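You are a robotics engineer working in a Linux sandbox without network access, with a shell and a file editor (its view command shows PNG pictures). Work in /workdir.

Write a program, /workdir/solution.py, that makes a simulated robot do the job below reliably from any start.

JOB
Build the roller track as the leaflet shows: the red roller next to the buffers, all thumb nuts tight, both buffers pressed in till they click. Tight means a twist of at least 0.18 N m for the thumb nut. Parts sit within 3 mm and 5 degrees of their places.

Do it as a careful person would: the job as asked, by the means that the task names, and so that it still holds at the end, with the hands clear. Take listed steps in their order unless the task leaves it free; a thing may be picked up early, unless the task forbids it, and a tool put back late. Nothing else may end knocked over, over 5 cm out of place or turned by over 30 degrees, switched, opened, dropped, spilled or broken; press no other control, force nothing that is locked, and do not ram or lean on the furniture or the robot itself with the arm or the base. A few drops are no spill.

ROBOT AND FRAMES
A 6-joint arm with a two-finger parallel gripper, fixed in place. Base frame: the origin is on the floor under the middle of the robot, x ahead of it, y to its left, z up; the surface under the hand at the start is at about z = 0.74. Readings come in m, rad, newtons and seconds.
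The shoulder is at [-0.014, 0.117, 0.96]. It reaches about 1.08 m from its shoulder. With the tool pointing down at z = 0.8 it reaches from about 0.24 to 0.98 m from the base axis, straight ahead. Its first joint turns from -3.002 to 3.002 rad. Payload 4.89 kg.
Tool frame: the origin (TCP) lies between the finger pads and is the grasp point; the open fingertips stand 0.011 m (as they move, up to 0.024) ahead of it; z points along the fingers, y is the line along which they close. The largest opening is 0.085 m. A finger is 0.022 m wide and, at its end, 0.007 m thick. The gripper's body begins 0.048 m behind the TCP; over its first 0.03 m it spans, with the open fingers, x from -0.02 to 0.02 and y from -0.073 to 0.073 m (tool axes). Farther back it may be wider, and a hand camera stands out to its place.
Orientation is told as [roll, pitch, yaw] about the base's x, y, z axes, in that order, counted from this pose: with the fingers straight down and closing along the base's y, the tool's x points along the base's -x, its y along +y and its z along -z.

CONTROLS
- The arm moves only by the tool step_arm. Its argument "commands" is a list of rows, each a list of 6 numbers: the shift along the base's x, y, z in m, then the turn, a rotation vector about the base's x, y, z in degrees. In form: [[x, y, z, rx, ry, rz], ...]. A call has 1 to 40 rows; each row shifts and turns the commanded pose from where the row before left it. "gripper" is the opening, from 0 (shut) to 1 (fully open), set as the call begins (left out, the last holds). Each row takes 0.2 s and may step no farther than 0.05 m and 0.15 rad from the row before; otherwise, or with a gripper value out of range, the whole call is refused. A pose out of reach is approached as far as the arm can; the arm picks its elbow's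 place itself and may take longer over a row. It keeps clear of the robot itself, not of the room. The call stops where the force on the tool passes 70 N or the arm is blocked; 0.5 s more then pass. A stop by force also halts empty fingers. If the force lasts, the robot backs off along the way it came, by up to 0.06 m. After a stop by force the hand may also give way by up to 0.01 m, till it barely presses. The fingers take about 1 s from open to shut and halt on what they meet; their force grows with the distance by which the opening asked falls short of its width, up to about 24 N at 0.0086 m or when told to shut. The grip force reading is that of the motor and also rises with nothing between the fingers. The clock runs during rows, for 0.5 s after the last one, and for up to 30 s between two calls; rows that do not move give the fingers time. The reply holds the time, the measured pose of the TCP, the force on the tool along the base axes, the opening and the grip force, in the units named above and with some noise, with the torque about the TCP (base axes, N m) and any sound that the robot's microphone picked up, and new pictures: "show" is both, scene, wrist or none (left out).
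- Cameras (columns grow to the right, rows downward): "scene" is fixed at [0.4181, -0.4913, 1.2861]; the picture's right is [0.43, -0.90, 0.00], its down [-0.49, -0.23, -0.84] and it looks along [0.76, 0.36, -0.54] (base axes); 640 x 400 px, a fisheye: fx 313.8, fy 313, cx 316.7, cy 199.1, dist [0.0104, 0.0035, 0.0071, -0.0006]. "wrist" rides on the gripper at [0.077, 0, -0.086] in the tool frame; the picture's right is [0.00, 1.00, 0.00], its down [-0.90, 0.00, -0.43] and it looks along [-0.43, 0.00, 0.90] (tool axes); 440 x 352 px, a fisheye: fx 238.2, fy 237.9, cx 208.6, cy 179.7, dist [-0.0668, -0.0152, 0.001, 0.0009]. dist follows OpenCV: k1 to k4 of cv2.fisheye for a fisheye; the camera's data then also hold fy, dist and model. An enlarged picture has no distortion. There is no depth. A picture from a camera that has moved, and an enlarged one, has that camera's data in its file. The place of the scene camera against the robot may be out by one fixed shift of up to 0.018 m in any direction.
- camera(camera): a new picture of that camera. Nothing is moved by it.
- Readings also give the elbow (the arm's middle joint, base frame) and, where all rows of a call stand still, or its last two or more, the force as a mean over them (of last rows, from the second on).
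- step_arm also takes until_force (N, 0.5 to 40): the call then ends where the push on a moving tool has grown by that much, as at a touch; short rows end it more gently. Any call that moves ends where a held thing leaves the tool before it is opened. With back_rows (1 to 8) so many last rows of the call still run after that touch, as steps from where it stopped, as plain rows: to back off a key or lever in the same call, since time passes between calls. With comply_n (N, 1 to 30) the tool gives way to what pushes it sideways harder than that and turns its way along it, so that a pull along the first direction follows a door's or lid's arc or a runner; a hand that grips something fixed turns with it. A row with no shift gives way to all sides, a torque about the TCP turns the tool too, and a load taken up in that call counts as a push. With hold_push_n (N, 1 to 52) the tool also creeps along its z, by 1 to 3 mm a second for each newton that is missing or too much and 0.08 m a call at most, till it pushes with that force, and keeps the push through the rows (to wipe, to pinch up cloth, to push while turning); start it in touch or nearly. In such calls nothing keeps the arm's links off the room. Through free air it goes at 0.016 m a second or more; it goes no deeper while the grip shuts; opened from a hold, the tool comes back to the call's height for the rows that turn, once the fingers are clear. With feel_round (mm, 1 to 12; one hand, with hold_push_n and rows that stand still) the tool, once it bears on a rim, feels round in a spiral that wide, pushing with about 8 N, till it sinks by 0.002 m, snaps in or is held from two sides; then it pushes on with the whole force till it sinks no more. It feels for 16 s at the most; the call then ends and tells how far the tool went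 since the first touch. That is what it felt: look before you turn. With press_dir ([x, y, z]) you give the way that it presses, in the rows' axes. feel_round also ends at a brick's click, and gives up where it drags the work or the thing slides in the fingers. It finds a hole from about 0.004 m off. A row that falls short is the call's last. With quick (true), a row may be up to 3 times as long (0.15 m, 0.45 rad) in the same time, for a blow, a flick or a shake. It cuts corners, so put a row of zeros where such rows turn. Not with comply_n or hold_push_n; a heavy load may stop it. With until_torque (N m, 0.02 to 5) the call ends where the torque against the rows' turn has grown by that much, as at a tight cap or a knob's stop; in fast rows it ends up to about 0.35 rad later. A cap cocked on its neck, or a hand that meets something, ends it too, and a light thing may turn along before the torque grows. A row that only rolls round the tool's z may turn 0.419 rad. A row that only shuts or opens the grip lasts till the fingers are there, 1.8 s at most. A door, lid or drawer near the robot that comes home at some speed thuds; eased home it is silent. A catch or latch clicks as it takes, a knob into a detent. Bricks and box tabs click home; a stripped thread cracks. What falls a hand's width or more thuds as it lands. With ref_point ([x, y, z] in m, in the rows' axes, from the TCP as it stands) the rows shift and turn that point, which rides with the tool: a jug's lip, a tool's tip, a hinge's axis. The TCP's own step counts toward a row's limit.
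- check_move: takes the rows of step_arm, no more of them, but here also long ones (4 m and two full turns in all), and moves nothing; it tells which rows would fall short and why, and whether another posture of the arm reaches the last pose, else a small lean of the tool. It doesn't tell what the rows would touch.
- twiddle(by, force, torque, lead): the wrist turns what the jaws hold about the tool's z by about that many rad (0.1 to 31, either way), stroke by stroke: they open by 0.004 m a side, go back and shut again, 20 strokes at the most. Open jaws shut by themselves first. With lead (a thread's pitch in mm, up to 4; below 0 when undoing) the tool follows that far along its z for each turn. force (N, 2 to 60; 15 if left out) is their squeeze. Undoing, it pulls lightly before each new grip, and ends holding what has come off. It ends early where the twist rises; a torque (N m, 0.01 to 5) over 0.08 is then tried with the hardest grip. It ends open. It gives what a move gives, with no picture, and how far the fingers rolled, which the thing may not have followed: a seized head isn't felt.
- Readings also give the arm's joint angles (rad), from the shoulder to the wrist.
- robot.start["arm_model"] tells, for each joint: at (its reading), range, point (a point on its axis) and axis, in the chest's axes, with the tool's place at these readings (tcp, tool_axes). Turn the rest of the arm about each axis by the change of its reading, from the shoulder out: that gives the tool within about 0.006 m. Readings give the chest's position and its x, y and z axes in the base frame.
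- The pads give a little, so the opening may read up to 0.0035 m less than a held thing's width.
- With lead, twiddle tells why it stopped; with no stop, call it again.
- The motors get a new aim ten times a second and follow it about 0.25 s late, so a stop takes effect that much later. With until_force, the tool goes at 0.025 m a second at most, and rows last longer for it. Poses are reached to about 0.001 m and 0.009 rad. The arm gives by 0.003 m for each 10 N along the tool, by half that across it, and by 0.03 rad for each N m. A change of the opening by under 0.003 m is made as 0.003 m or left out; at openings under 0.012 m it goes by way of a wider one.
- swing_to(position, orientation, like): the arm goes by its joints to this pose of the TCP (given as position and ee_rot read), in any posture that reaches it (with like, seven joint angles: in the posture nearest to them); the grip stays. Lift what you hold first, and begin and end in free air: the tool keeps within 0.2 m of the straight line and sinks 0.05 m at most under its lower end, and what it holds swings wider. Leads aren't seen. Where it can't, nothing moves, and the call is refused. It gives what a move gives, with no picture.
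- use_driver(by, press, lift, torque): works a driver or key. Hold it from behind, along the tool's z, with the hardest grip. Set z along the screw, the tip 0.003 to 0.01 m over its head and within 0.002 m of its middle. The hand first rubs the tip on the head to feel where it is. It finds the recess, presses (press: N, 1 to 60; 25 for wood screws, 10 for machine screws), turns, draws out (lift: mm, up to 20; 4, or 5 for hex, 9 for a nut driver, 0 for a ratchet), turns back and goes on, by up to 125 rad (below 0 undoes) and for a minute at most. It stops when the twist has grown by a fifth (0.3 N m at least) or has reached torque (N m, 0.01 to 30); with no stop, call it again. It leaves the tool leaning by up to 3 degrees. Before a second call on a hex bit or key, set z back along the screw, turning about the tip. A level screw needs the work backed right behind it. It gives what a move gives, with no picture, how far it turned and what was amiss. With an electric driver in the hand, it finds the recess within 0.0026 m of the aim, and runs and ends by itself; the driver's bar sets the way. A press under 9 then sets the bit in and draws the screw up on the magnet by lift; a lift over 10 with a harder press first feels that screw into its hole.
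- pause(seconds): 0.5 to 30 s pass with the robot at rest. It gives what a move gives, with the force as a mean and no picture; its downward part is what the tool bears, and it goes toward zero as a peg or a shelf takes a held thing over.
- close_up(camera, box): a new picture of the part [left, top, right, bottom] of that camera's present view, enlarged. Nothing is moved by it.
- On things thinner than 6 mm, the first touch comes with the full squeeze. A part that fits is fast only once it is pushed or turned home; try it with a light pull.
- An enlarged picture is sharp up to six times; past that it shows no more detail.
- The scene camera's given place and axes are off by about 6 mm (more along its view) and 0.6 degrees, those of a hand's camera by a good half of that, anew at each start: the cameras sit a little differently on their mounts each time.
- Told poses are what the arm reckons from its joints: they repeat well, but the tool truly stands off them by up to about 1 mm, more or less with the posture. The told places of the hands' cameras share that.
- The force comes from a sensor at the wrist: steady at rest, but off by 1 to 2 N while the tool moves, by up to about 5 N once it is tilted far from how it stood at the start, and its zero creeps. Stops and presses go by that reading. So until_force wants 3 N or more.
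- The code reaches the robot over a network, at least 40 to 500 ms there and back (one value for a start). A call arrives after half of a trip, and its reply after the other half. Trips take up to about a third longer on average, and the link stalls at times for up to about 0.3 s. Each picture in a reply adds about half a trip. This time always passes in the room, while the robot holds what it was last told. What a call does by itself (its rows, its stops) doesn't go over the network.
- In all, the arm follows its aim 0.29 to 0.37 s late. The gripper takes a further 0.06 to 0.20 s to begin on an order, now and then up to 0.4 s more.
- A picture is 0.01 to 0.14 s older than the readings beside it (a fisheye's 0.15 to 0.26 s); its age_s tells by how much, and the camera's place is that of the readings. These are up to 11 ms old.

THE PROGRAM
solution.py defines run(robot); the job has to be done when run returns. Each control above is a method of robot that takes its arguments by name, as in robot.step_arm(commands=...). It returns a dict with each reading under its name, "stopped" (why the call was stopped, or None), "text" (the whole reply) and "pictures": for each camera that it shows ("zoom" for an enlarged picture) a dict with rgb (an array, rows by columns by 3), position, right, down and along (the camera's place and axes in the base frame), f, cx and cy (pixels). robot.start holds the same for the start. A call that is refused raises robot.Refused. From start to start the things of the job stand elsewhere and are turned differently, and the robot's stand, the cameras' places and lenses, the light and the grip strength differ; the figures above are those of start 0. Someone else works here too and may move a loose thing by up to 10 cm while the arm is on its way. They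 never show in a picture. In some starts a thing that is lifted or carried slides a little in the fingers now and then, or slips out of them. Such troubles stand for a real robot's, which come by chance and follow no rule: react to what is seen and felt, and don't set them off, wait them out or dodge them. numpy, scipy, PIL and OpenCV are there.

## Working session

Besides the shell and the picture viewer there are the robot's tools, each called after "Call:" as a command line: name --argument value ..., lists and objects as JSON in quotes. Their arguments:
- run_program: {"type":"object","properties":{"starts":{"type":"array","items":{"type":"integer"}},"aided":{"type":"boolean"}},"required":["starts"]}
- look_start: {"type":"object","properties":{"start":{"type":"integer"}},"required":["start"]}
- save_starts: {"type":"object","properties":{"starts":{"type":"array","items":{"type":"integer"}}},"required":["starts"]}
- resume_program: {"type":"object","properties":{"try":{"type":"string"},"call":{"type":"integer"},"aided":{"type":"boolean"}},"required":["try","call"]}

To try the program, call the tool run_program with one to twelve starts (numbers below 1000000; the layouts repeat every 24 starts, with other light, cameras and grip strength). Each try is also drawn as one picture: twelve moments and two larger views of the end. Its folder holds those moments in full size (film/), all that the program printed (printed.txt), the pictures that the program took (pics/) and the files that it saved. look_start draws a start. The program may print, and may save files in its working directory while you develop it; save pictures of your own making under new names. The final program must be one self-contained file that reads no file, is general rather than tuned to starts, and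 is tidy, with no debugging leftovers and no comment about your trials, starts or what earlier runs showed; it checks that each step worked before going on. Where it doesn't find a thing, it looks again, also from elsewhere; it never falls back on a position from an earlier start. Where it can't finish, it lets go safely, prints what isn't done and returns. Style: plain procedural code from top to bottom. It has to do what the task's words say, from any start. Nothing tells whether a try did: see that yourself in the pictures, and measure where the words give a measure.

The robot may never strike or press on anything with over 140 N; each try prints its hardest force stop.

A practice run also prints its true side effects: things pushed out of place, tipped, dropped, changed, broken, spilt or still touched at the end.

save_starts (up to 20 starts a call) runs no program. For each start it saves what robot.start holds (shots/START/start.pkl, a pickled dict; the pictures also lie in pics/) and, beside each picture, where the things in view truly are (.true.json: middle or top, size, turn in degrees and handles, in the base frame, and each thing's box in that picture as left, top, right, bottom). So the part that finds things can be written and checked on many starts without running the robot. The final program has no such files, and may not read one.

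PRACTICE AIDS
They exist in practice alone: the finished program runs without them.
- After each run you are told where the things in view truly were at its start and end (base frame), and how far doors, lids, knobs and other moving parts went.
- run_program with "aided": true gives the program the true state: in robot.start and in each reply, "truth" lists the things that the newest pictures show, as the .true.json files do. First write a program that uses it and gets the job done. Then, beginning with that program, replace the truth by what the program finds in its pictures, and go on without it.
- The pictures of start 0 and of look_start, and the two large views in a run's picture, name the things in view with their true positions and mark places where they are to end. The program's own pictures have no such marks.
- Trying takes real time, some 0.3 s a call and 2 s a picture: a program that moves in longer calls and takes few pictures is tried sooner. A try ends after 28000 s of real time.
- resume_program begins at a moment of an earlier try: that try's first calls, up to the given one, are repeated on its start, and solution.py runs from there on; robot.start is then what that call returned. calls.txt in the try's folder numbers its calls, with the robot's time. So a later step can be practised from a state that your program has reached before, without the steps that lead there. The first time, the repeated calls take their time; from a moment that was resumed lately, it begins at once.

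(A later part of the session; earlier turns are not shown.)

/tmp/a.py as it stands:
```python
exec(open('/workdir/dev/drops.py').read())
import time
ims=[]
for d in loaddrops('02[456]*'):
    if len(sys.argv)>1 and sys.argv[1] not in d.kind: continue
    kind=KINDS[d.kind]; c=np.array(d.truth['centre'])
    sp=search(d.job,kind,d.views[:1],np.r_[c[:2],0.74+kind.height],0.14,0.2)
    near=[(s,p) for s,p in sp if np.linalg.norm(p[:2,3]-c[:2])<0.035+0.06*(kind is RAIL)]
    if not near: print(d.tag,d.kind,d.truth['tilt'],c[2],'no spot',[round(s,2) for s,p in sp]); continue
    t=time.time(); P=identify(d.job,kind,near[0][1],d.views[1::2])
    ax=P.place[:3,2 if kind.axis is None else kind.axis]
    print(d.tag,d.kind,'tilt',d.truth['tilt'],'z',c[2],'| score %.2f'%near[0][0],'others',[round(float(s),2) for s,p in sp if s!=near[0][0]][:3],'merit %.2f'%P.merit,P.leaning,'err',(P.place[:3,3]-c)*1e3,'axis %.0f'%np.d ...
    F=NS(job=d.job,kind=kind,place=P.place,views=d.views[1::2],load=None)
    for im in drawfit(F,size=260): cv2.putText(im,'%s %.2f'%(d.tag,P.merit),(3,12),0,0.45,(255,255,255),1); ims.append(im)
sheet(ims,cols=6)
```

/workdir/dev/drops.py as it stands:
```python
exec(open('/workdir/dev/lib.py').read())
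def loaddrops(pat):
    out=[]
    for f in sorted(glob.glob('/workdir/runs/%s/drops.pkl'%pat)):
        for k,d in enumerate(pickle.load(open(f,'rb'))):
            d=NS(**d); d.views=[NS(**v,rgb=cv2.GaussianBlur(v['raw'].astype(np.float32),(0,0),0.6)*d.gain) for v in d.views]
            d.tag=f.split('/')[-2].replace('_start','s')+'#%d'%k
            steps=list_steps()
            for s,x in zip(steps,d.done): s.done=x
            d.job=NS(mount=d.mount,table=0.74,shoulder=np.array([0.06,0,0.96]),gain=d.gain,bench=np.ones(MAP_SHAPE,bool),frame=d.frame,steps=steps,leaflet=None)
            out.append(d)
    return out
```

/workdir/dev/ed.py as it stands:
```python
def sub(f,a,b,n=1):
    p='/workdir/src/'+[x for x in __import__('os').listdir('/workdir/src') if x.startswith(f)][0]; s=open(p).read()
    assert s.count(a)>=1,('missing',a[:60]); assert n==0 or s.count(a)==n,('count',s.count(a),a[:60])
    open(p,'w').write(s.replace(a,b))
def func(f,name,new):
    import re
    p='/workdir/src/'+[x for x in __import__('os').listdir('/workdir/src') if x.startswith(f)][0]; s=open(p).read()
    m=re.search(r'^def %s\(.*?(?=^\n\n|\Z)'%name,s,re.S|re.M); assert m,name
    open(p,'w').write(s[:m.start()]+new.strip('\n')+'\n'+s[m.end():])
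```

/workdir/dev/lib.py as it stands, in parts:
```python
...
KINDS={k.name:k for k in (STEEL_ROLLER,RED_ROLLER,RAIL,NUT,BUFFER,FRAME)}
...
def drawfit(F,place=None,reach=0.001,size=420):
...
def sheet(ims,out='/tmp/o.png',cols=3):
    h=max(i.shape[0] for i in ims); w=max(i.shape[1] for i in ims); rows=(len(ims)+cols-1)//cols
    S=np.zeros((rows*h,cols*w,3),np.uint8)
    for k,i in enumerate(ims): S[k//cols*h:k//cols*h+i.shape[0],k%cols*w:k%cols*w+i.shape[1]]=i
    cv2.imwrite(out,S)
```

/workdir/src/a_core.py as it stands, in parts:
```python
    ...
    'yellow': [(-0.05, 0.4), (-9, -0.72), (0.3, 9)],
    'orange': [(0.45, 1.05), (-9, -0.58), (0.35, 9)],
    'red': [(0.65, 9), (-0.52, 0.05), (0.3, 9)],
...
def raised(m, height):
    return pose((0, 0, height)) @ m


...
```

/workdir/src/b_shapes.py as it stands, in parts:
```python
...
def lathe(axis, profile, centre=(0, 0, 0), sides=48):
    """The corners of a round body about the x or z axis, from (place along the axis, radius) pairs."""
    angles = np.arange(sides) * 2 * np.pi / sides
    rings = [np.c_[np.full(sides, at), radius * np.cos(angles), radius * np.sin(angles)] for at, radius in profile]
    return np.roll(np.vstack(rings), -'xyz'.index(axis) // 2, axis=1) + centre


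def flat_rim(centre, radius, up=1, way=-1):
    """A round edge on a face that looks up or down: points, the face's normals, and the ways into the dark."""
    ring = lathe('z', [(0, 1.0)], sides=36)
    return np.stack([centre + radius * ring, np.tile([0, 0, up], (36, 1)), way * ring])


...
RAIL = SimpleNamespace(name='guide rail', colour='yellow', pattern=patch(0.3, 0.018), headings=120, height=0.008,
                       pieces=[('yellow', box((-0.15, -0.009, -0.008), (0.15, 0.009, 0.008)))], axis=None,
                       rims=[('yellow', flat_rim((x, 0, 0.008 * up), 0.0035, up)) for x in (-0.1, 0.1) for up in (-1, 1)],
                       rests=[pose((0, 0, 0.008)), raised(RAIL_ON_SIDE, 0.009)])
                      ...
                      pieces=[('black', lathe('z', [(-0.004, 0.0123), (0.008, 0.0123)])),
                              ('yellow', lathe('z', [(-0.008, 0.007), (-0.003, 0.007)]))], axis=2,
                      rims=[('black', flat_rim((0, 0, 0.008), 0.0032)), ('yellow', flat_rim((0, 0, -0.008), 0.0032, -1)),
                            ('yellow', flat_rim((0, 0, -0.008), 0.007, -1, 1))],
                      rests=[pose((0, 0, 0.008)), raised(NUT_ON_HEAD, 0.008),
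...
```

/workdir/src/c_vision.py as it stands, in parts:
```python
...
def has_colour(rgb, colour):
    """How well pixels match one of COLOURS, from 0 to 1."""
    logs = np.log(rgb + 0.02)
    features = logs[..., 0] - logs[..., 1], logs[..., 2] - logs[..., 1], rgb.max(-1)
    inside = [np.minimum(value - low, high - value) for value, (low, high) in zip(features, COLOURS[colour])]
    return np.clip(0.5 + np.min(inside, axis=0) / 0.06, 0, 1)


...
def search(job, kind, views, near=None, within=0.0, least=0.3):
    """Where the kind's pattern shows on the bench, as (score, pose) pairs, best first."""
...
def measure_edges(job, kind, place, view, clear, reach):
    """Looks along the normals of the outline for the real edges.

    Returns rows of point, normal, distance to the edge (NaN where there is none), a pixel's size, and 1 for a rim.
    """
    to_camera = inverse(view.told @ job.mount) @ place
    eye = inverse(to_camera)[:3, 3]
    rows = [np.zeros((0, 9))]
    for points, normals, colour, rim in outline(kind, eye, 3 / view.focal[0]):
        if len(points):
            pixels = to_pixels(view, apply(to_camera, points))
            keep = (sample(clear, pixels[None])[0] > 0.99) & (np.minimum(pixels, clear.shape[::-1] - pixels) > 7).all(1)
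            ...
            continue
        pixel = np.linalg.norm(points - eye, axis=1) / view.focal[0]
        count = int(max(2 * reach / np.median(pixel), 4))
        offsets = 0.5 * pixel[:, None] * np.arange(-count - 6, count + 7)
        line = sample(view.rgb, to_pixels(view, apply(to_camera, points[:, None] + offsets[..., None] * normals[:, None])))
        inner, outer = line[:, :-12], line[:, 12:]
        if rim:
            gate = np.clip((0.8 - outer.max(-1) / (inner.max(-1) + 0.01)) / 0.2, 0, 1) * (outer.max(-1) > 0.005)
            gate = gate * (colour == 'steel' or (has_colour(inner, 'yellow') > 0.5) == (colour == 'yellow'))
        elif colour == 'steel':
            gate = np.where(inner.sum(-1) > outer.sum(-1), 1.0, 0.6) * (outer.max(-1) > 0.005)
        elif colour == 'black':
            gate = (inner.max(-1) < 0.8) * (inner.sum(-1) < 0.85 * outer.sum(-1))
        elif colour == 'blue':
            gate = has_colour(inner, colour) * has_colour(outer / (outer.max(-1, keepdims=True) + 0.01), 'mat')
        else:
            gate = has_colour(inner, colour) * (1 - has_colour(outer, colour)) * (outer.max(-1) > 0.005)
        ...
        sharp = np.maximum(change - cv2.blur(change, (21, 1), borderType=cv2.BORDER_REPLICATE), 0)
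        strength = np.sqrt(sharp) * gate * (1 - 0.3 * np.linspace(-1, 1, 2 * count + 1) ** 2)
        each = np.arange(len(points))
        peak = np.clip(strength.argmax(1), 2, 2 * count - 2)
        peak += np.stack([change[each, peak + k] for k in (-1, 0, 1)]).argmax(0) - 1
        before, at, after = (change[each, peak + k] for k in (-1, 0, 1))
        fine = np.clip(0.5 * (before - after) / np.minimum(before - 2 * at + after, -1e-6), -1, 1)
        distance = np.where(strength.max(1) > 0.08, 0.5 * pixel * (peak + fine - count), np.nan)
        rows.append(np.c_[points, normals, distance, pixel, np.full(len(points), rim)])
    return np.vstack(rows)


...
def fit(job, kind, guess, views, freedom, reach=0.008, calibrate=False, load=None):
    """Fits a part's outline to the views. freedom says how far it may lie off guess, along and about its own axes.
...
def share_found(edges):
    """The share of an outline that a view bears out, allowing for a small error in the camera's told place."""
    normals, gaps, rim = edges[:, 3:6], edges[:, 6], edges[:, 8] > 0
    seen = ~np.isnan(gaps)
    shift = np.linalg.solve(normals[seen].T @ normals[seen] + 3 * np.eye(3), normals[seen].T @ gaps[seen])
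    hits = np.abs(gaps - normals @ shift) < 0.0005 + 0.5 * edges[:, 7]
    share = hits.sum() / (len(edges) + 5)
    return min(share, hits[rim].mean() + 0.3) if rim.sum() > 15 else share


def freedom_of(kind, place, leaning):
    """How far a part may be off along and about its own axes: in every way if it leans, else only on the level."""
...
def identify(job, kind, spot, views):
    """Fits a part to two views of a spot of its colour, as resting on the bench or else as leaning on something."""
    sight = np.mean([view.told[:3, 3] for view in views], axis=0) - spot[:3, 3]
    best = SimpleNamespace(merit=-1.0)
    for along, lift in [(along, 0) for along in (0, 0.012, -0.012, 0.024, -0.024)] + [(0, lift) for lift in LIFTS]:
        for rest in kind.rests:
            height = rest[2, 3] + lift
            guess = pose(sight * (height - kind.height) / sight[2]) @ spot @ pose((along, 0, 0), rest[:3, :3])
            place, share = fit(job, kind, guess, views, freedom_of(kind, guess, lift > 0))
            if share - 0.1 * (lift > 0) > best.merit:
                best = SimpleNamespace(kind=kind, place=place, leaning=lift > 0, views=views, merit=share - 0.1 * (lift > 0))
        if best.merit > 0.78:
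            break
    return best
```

View /tmp/o.png

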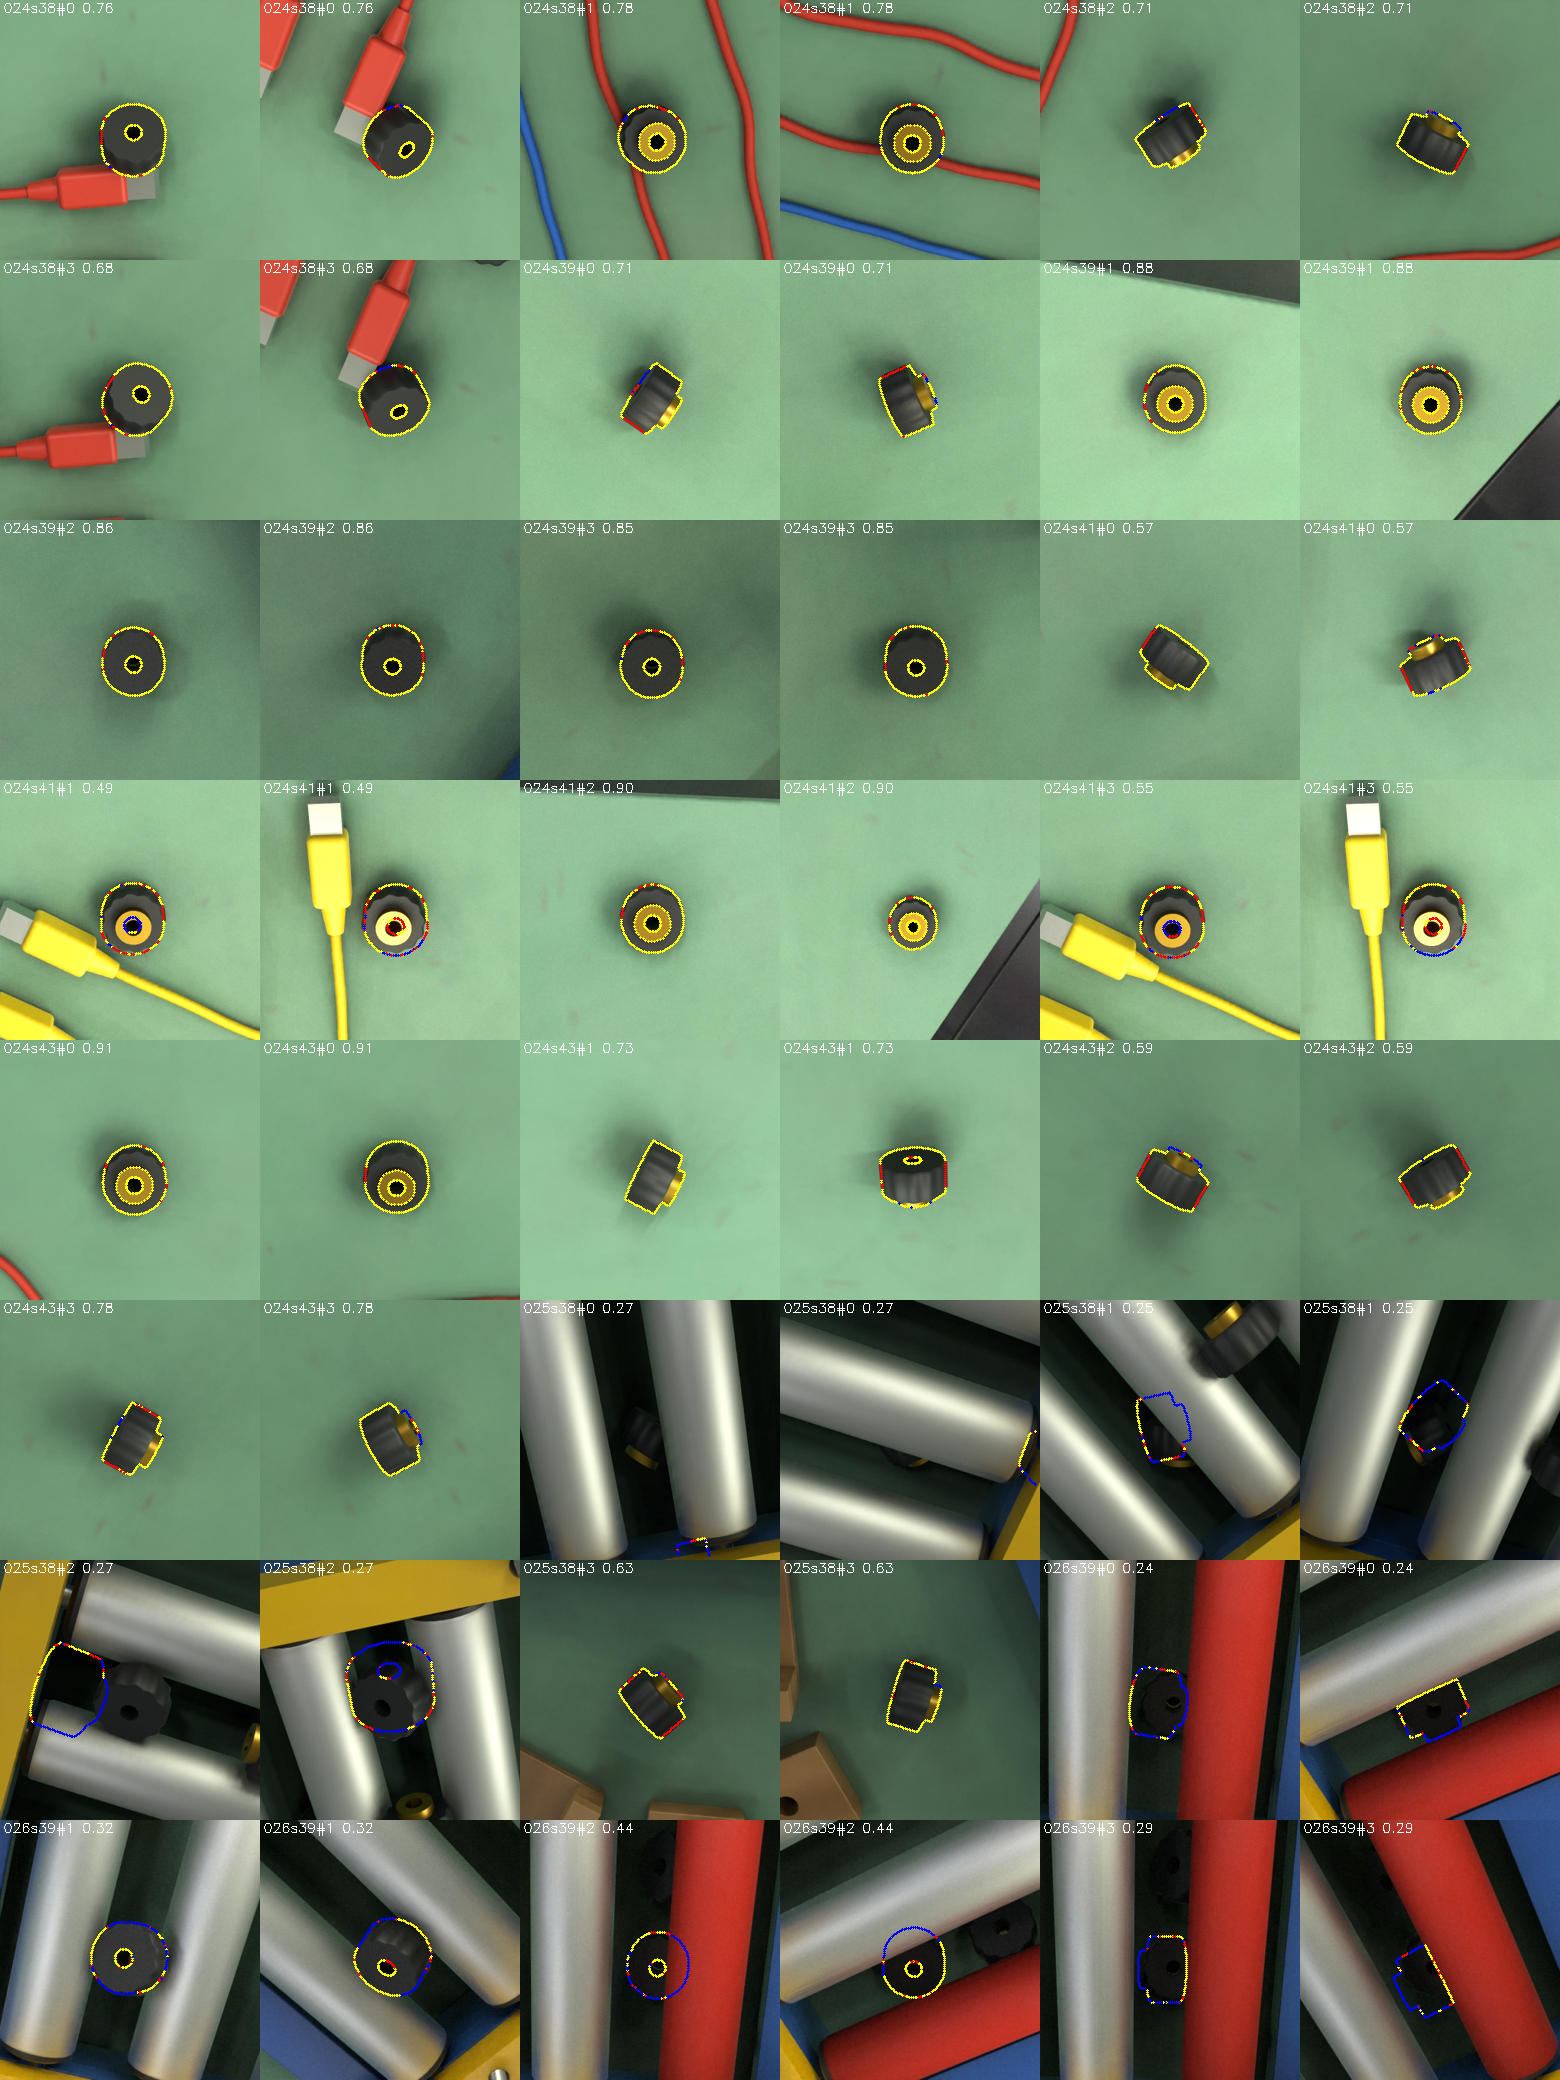

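```bash
cd /workdir && cat > /tmp/e.py <<'EOF'
exec(open('/workdir/dev/ed.py').read())
sub('a',"""    'orange': [""","""    'brass': [(-0.08, 0.5), (-9, -0.24), (0.2, 9)],
    'orange': [""")
sub('b',"""('yellow', lathe('z', [(-0.008, 0.007), (-0.003, 0.007)]))], axis=2,""","""('brass', lathe('z', [(-0.008, 0.007), (-0.003, 0.007)]))], axis=2,""")
sub('b',"""('yellow', flat_rim((0, 0, -0.008), 0.0032, -1)),
                            ('yellow', flat_rim((0, 0, -0.008), 0.007, -1, 1))],""","""('brass', flat_rim((0, 0, -0.008), 0.0032, -1)),
                            ('brass', flat_rim((0, 0, -0.008), 0.007, -1, 1))],""")
sub('c',"""(has_colour(inner, 'yellow') > 0.5) == (colour == 'yellow'))""","""(has_colour(inner, 'brass') > 0.5) == (colour != 'black'))""")
sub('c',"""        rows.append(np.c_[points, normals, distance, pixel, np.full(len(points), rim)])""",
"""        blur = pixel + 0.001 * (colour == 'black' and not rim)
        rows.append(np.c_[points, normals, distance, blur, np.full(len(points), rim or colour == 'brass')])""")
sub('c',"""    Returns rows of point, normal, distance to the edge (NaN where there is none), a pixel's size, and 1 for a rim.""",
"""    Returns rows of point, normal, distance to the edge (NaN where there is none), its blur, and 1 for a telling detail.""")
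sub('c',"""    normals, gaps, rim = edges[:, 3:6], edges[:, 6], edges[:, 8] > 0""","""    normals, gaps, detail = edges[:, 3:6], edges[:, 6], edges[:, 8] > 0""")
sub('c',"""    return min(share, hits[rim].mean() + 0.3) if rim.sum() > 15 else share""","""    return min(share, hits[detail].mean() + 0.3) if detail.sum() > 12 else share""")
sub('c',"""            if share - 0.1 * (lift > 0) > best.merit:
                best = SimpleNamespace(kind=kind, place=place, leaning=lift > 0, views=views, merit=share - 0.1 * (lift > 0))
        if best.merit > 0.78:""","""            merit = share - 0.1 * (lift > 0) - 0.12 * (rest[2, 2] < 0.9)
            if merit > best.merit:
                best = SimpleNamespace(kind=kind, place=place, leaning=lift > 0, views=views, share=share, merit=merit)
        if best.merit > 0.7:""")
EOF
python /tmp/e.py; sed -i "s/'merit %.2f'%P.merit/'share %.2f'%P.share/" /tmp/a.py; python /tmp/a.py 2>&1 | cut -c1-170
```

```text
/tmp/a.py:12: RuntimeWarning: invalid value encountered in arccos
  print(d.tag,d.kind,'tilt',d.truth['tilt'],'z',c[2],'| score %.2f'%near[0][0],'others',[round(float(s),2) for s,p in sp if s!=near[0][0]][:3],'share %.2f'%P.share,P.lean
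024s38#0 thumb nut tilt 39 z 0.751 | score 0.74 others [] share 0.92 True err [ 0.76 -0.08 -0.39] axis 41 3.6s
024s38#1 thumb nut tilt 168 z 0.75 | score 0.40 others [] share 0.95 True err [ 1.19  0.06 -0.09] axis 167 3.6s
024s38#2 thumb nut tilt 90 z 0.753 | score 0.48 others [0.38] share 0.80 False err [ 0.4  -0.38 -0.5 ] axis 90 5.5s
024s38#3 thumb nut tilt 35 z 0.75 | score 0.76 others [0.41] share 0.92 True err [0.97 0.01 1.74] axis 36 3.1s
024s38#4 buffer tilt 90 z 0.75 | score 0.90 others [0.26, 0.23] share 0.86 False err [ 4.94 -2.36  0.  ] axis 90 0.2s
024s38#5 buffer tilt 90 z 0.75 | score 0.89 others [0.23] share 0.85 False err [ 1.01 -5.78  0.  ] axis 90 0.2s
024s38#6 guide rail tilt 6 z 0.764 | score 0.83 others [] share 0.97 True err [ 0.38 -0.39  0.79] axis 6 0.5s
024s38#7 guide rail tilt 90 z 0.749 | score 0.87 others [] share 0.96 False err [-0.36 -0.77 -0.  ] axis 90 0.1s
024s38#8 steel roller tilt 169 z 0.755 | score 0.78 others [] share 0.61 False err [ 0.31 -0.32  0.  ] axis 90 1.5s
024s38#9 steel roller tilt 38 z 0.789 | score 0.80 others [0.79, 0.26, 0.2] share 0.90 True err [ 0.13 -0.02 -0.35] axis 81 0.9s
024s39#0 thumb nut tilt 90 z 0.753 | score 0.47 others [] share 0.87 False err [-0.04 -0.31 -0.5 ] axis 90 0.5s
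024s39#1 thumb nut tilt 180 z 0.748 | score 0.42 others [] share 0.97 False err [-0.07  0.11  0.  ] axis 180 0.5s
024s39#2 thumb nut tilt 0 z 0.748 | score 0.79 others [] share 0.95 False err [-0.38 -0.62  0.  ] axis 0 0.6s
024s39#3 thumb nut tilt 0 z 0.748 | score 0.78 others [0.43, 0.22] share 0.96 False err [0.52 0.09 0.  ] axis 0 0.6s
024s39#4 buffer tilt 90 z 0.75 | score 0.92 others [0.23, 0.22] share 0.92 False err [3.03 4.03 0.  ] axis 90 0.2s
024s39#5 buffer tilt 90 z 0.75 | score 0.94 others [0.22, 0.21] share 0.86 False err [ 2.62  3.54 -0.  ] axis 90 0.2s
024s39#6 guide rail tilt 180 z 0.748 | score 0.94 others [] share 0.87 False err [-0.63  0.15  1.  ] axis 90 0.1s
024s39#7 guide rail tilt 0 z 0.748 | score 0.95 others [] share 0.85 False err [ 0.04 -0.45  0.  ] axis 0 0.1s
024s39#8 steel roller tilt 49 z 0.755 | score 0.84 others [] share 0.89 False err [-0.1   0.12 -0.  ] axis 90 0.1s
024s39#9 steel roller tilt 8 z 0.791 | score 0.72 others [0.66] share 0.78 True err [-0.22  0.29  0.1 ] axis 83 1.5s
024s41#0 thumb nut tilt 90 z 0.753 | score 0.53 others [0.45, 0.29] share 0.80 False err [-0.43 -0.26 -0.5 ] axis 90 4.8s
024s41#1 thumb nut tilt 180 z 0.748 | score 0.42 others [] share 0.91 False err [ 0.33  0.05 -0.  ] axis 180 0.4s
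024s41#2 thumb nut tilt 180 z 0.748 | score 0.37 others [] share 0.97 False err [-0.17 -0.4  -0.  ] axis 180 0.4s
024s41#3 thumb nut tilt 180 z 0.748 | score 0.45 others [] share 0.84 False err [0.03 0.1  0.  ] axis 180 0.5s
024s41#4 buffer tilt 90 z 0.75 | score 0.92 others [0.24, 0.23] share 0.86 False err [-1.57 -5.15  0.  ] axis 90 0.2s
024s41#5 buffer tilt 90 z 0.75 | score 0.93 others [0.25, 0.23] share 0.95 False err [-5.27 -0.59 -0.  ] axis 90 0.1s
024s41#6 guide rail tilt 180 z 0.748 | score 0.95 others [] share 0.98 False err [-0.41 -0.8  -0.  ] axis 0 0.1s
024s41#7 guide rail tilt 0 z 0.748 | score 0.94 others [] share 0.97 False err [ 0.41 -0.7  -0.  ] axis 0 0.1s
024s41#8 steel roller tilt 139 z 0.755 | score 0.88 others [] share 0.91 False err [ 0.39 -0.37  0.  ] axis 90 0.1s
024s41#9 steel roller tilt 139 z 0.755 | score 0.74 others [0.86, 0.22, 0.21] share 0.82 False err [ 0.23  0.16 -0.  ] axis 90 0.1s
024s43#0 thumb nut tilt 180 z 0.748 | score 0.44 others [] share 0.97 False err [0.35 0.23 0.  ] axis 180 0.4s
024s43#1 thumb nut tilt 90 z 0.753 | score 0.45 others [] share 0.93 False err [-0.19  0.52 -0.5 ] axis 90 0.4s
024s43#2 thumb nut tilt 90 z 0.753 | score 0.59 others [0.26] share 0.80 False err [-0.22  0.29 -0.5 ] axis 90 4.2s
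024s43#3 thumb nut tilt 90 z 0.753 | score 0.53 others [0.28] share 0.84 False err [ 0.05  0.3  -0.5 ] axis 90 0.4s
024s43#4 buffer tilt 90 z 0.75 | score 0.90 others [] share 0.84 False err [-0.18 -5.51 -0.  ] axis 90 0.2s
024s43#5 buffer tilt 90 z 0.75 | score 0.91 others [0.24, 0.24] share 0.91 False err [-3.97 -3.69  0.  ] axis 90 0.2s
024s43#6 guide rail tilt 0 z 0.748 | score 0.88 others [] share 0.97 False err [-0.71  0.04 -0.  ] axis nan 0.1s
024s43#7 guide rail tilt 90 z 0.749 | score 0.84 others [0.32, 0.24] share 0.92 False err [-0.06 -0.35  0.  ] axis 90 0.1s
024s43#8 steel roller tilt 167 z 0.755 | score 0.86 others [] share 0.91 False err [ 0.15  0.14 -0.  ] axis 90 0.1s
024s43#9 steel roller tilt 25 z 0.782 | score 0.79 others [0.91] share 0.36 True err [ 3.47 -5.9  10.48] axis 79 1.1s
025s38#0 thumb nut tilt 90 z 0.753 | score 0.36 others [0.46, 0.4, 0.39] share 0.50 False err [45.05 32.37 -0.5 ] axis 90 4.9s
025s38#1 thumb nut tilt 90 z 0.753 | score 0.44 others [0.4, 0.4, 0.36] share 0.22 False err [25.82 -0.34 -5.  ] axis 0 4.7s
025s38#2 thumb nut tilt 27 z 0.784 | score 0.34 others [0.38, 0.36, 0.34] share 0.41 True err [-18.64  -3.27  32.22] axis 32 5.8s
025s38#3 thumb nut tilt 90 z 0.753 | score 0.58 others [] share 0.91 False err [ 0.11  0.08 -0.5 ] axis 90 0.4s
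025s38#4 buffer tilt 124 z 0.789 | score 0.89 others [0.21] share 0.63 True err [ 4.55  0.23 -2.67] axis 124 1.8s
025s38#5 buffer tilt 144 z 0.767 | score 0.32 others [0.27] share 0.23 True err [ 7.57  9.3  -8.48] axis 134 2.1s
026s39#0 thumb nut tilt 0 z 0.748 | score 0.47 others [0.3, 0.29, 0.28] share 0.24 False err [ 3.66 -1.95 -0.  ] axis 0 5.0s
026s39#1 thumb nut tilt 29 z 0.784 | score 0.30 others [0.36, 0.34, 0.32] share 0.50 True err [0.47 0.35 1.  ] axis 31 5.2s
026s39#2 thumb nut tilt 0 z 0.748 | score 0.41 others [0.25, 0.24, 0.24] share 0.48 False err [ 0.71  0.23 -0.  ] axis 0 4.3s
026s39#3 thumb nut tilt 0 z 0.748 | score 0.52 others [0.32, 0.27, 0.23] share 0.39 False err [ 0.71 -0.05  0.  ] axis 0 4.5s
026s39#4 buffer tilt 90 z 0.75 | score 0.71 others [0.24, 0.2] share 0.40 True err [ 5.26 -4.2  -4.87] axis 87 1.6s
026s39#5 buffer tilt 90 z 0.75 | score 0.72 others [0.41, 0.24] share 0.36 True err [-16.92  22.93  10.15] axis 34 1.8s
```

```bash
cd /workdir && cat > /tmp/b.py <<'EOF'
exec(open('/workdir/dev/drops.py').read())
ims=[]
for d in loaddrops('02[456]*'):
    if d.tag not in ('024s39#6','024s38#7','024s43#9','024s38#8'): continue
    kind=KINDS[d.kind]; c=np.array(d.truth['centre'])
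    sp=search(d.job,kind,d.views[:1],np.r_[c[:2],0.74+kind.height],0.14,0.2)
    spot=[p for s,p in sp if np.linalg.norm(p[:2,3]-c[:2])<0.035+0.06*(kind is RAIL)][0]
    g=raised(spot,kind.rests[0][2,3]-kind.height)
    p,s=fit(d.job,kind,g,d.views[1::2],freedom_of(kind,g,False)); print(d.tag,s,(spot[:3,3]-c)*1e3,(p[:3,3]-c)*1e3)
    ims+=drawfit(NS(job=d.job,kind=kind,place=p,views=d.views[1::2],load=None),size=400)
sheet(ims,cols=4)
EOF
python /tmp/b.py
```

```text
024s38#7 0.3 [ 3.5  0.5 -1. ] [-0.74 -1.14 -1.  ]
024s38#8 0.6213991769547325 [ 2. -1.  9.] [ 0.31 -0.32  0.  ]
024s39#6 0.6452830188679245 [-2.5 -5.   0. ] [-0.35 -0.4   0.  ]
024s43#9 0.16791044776119404 [ -3.5  -0.5 -18. ] [ -1.99  -0.39 -27.  ]
```

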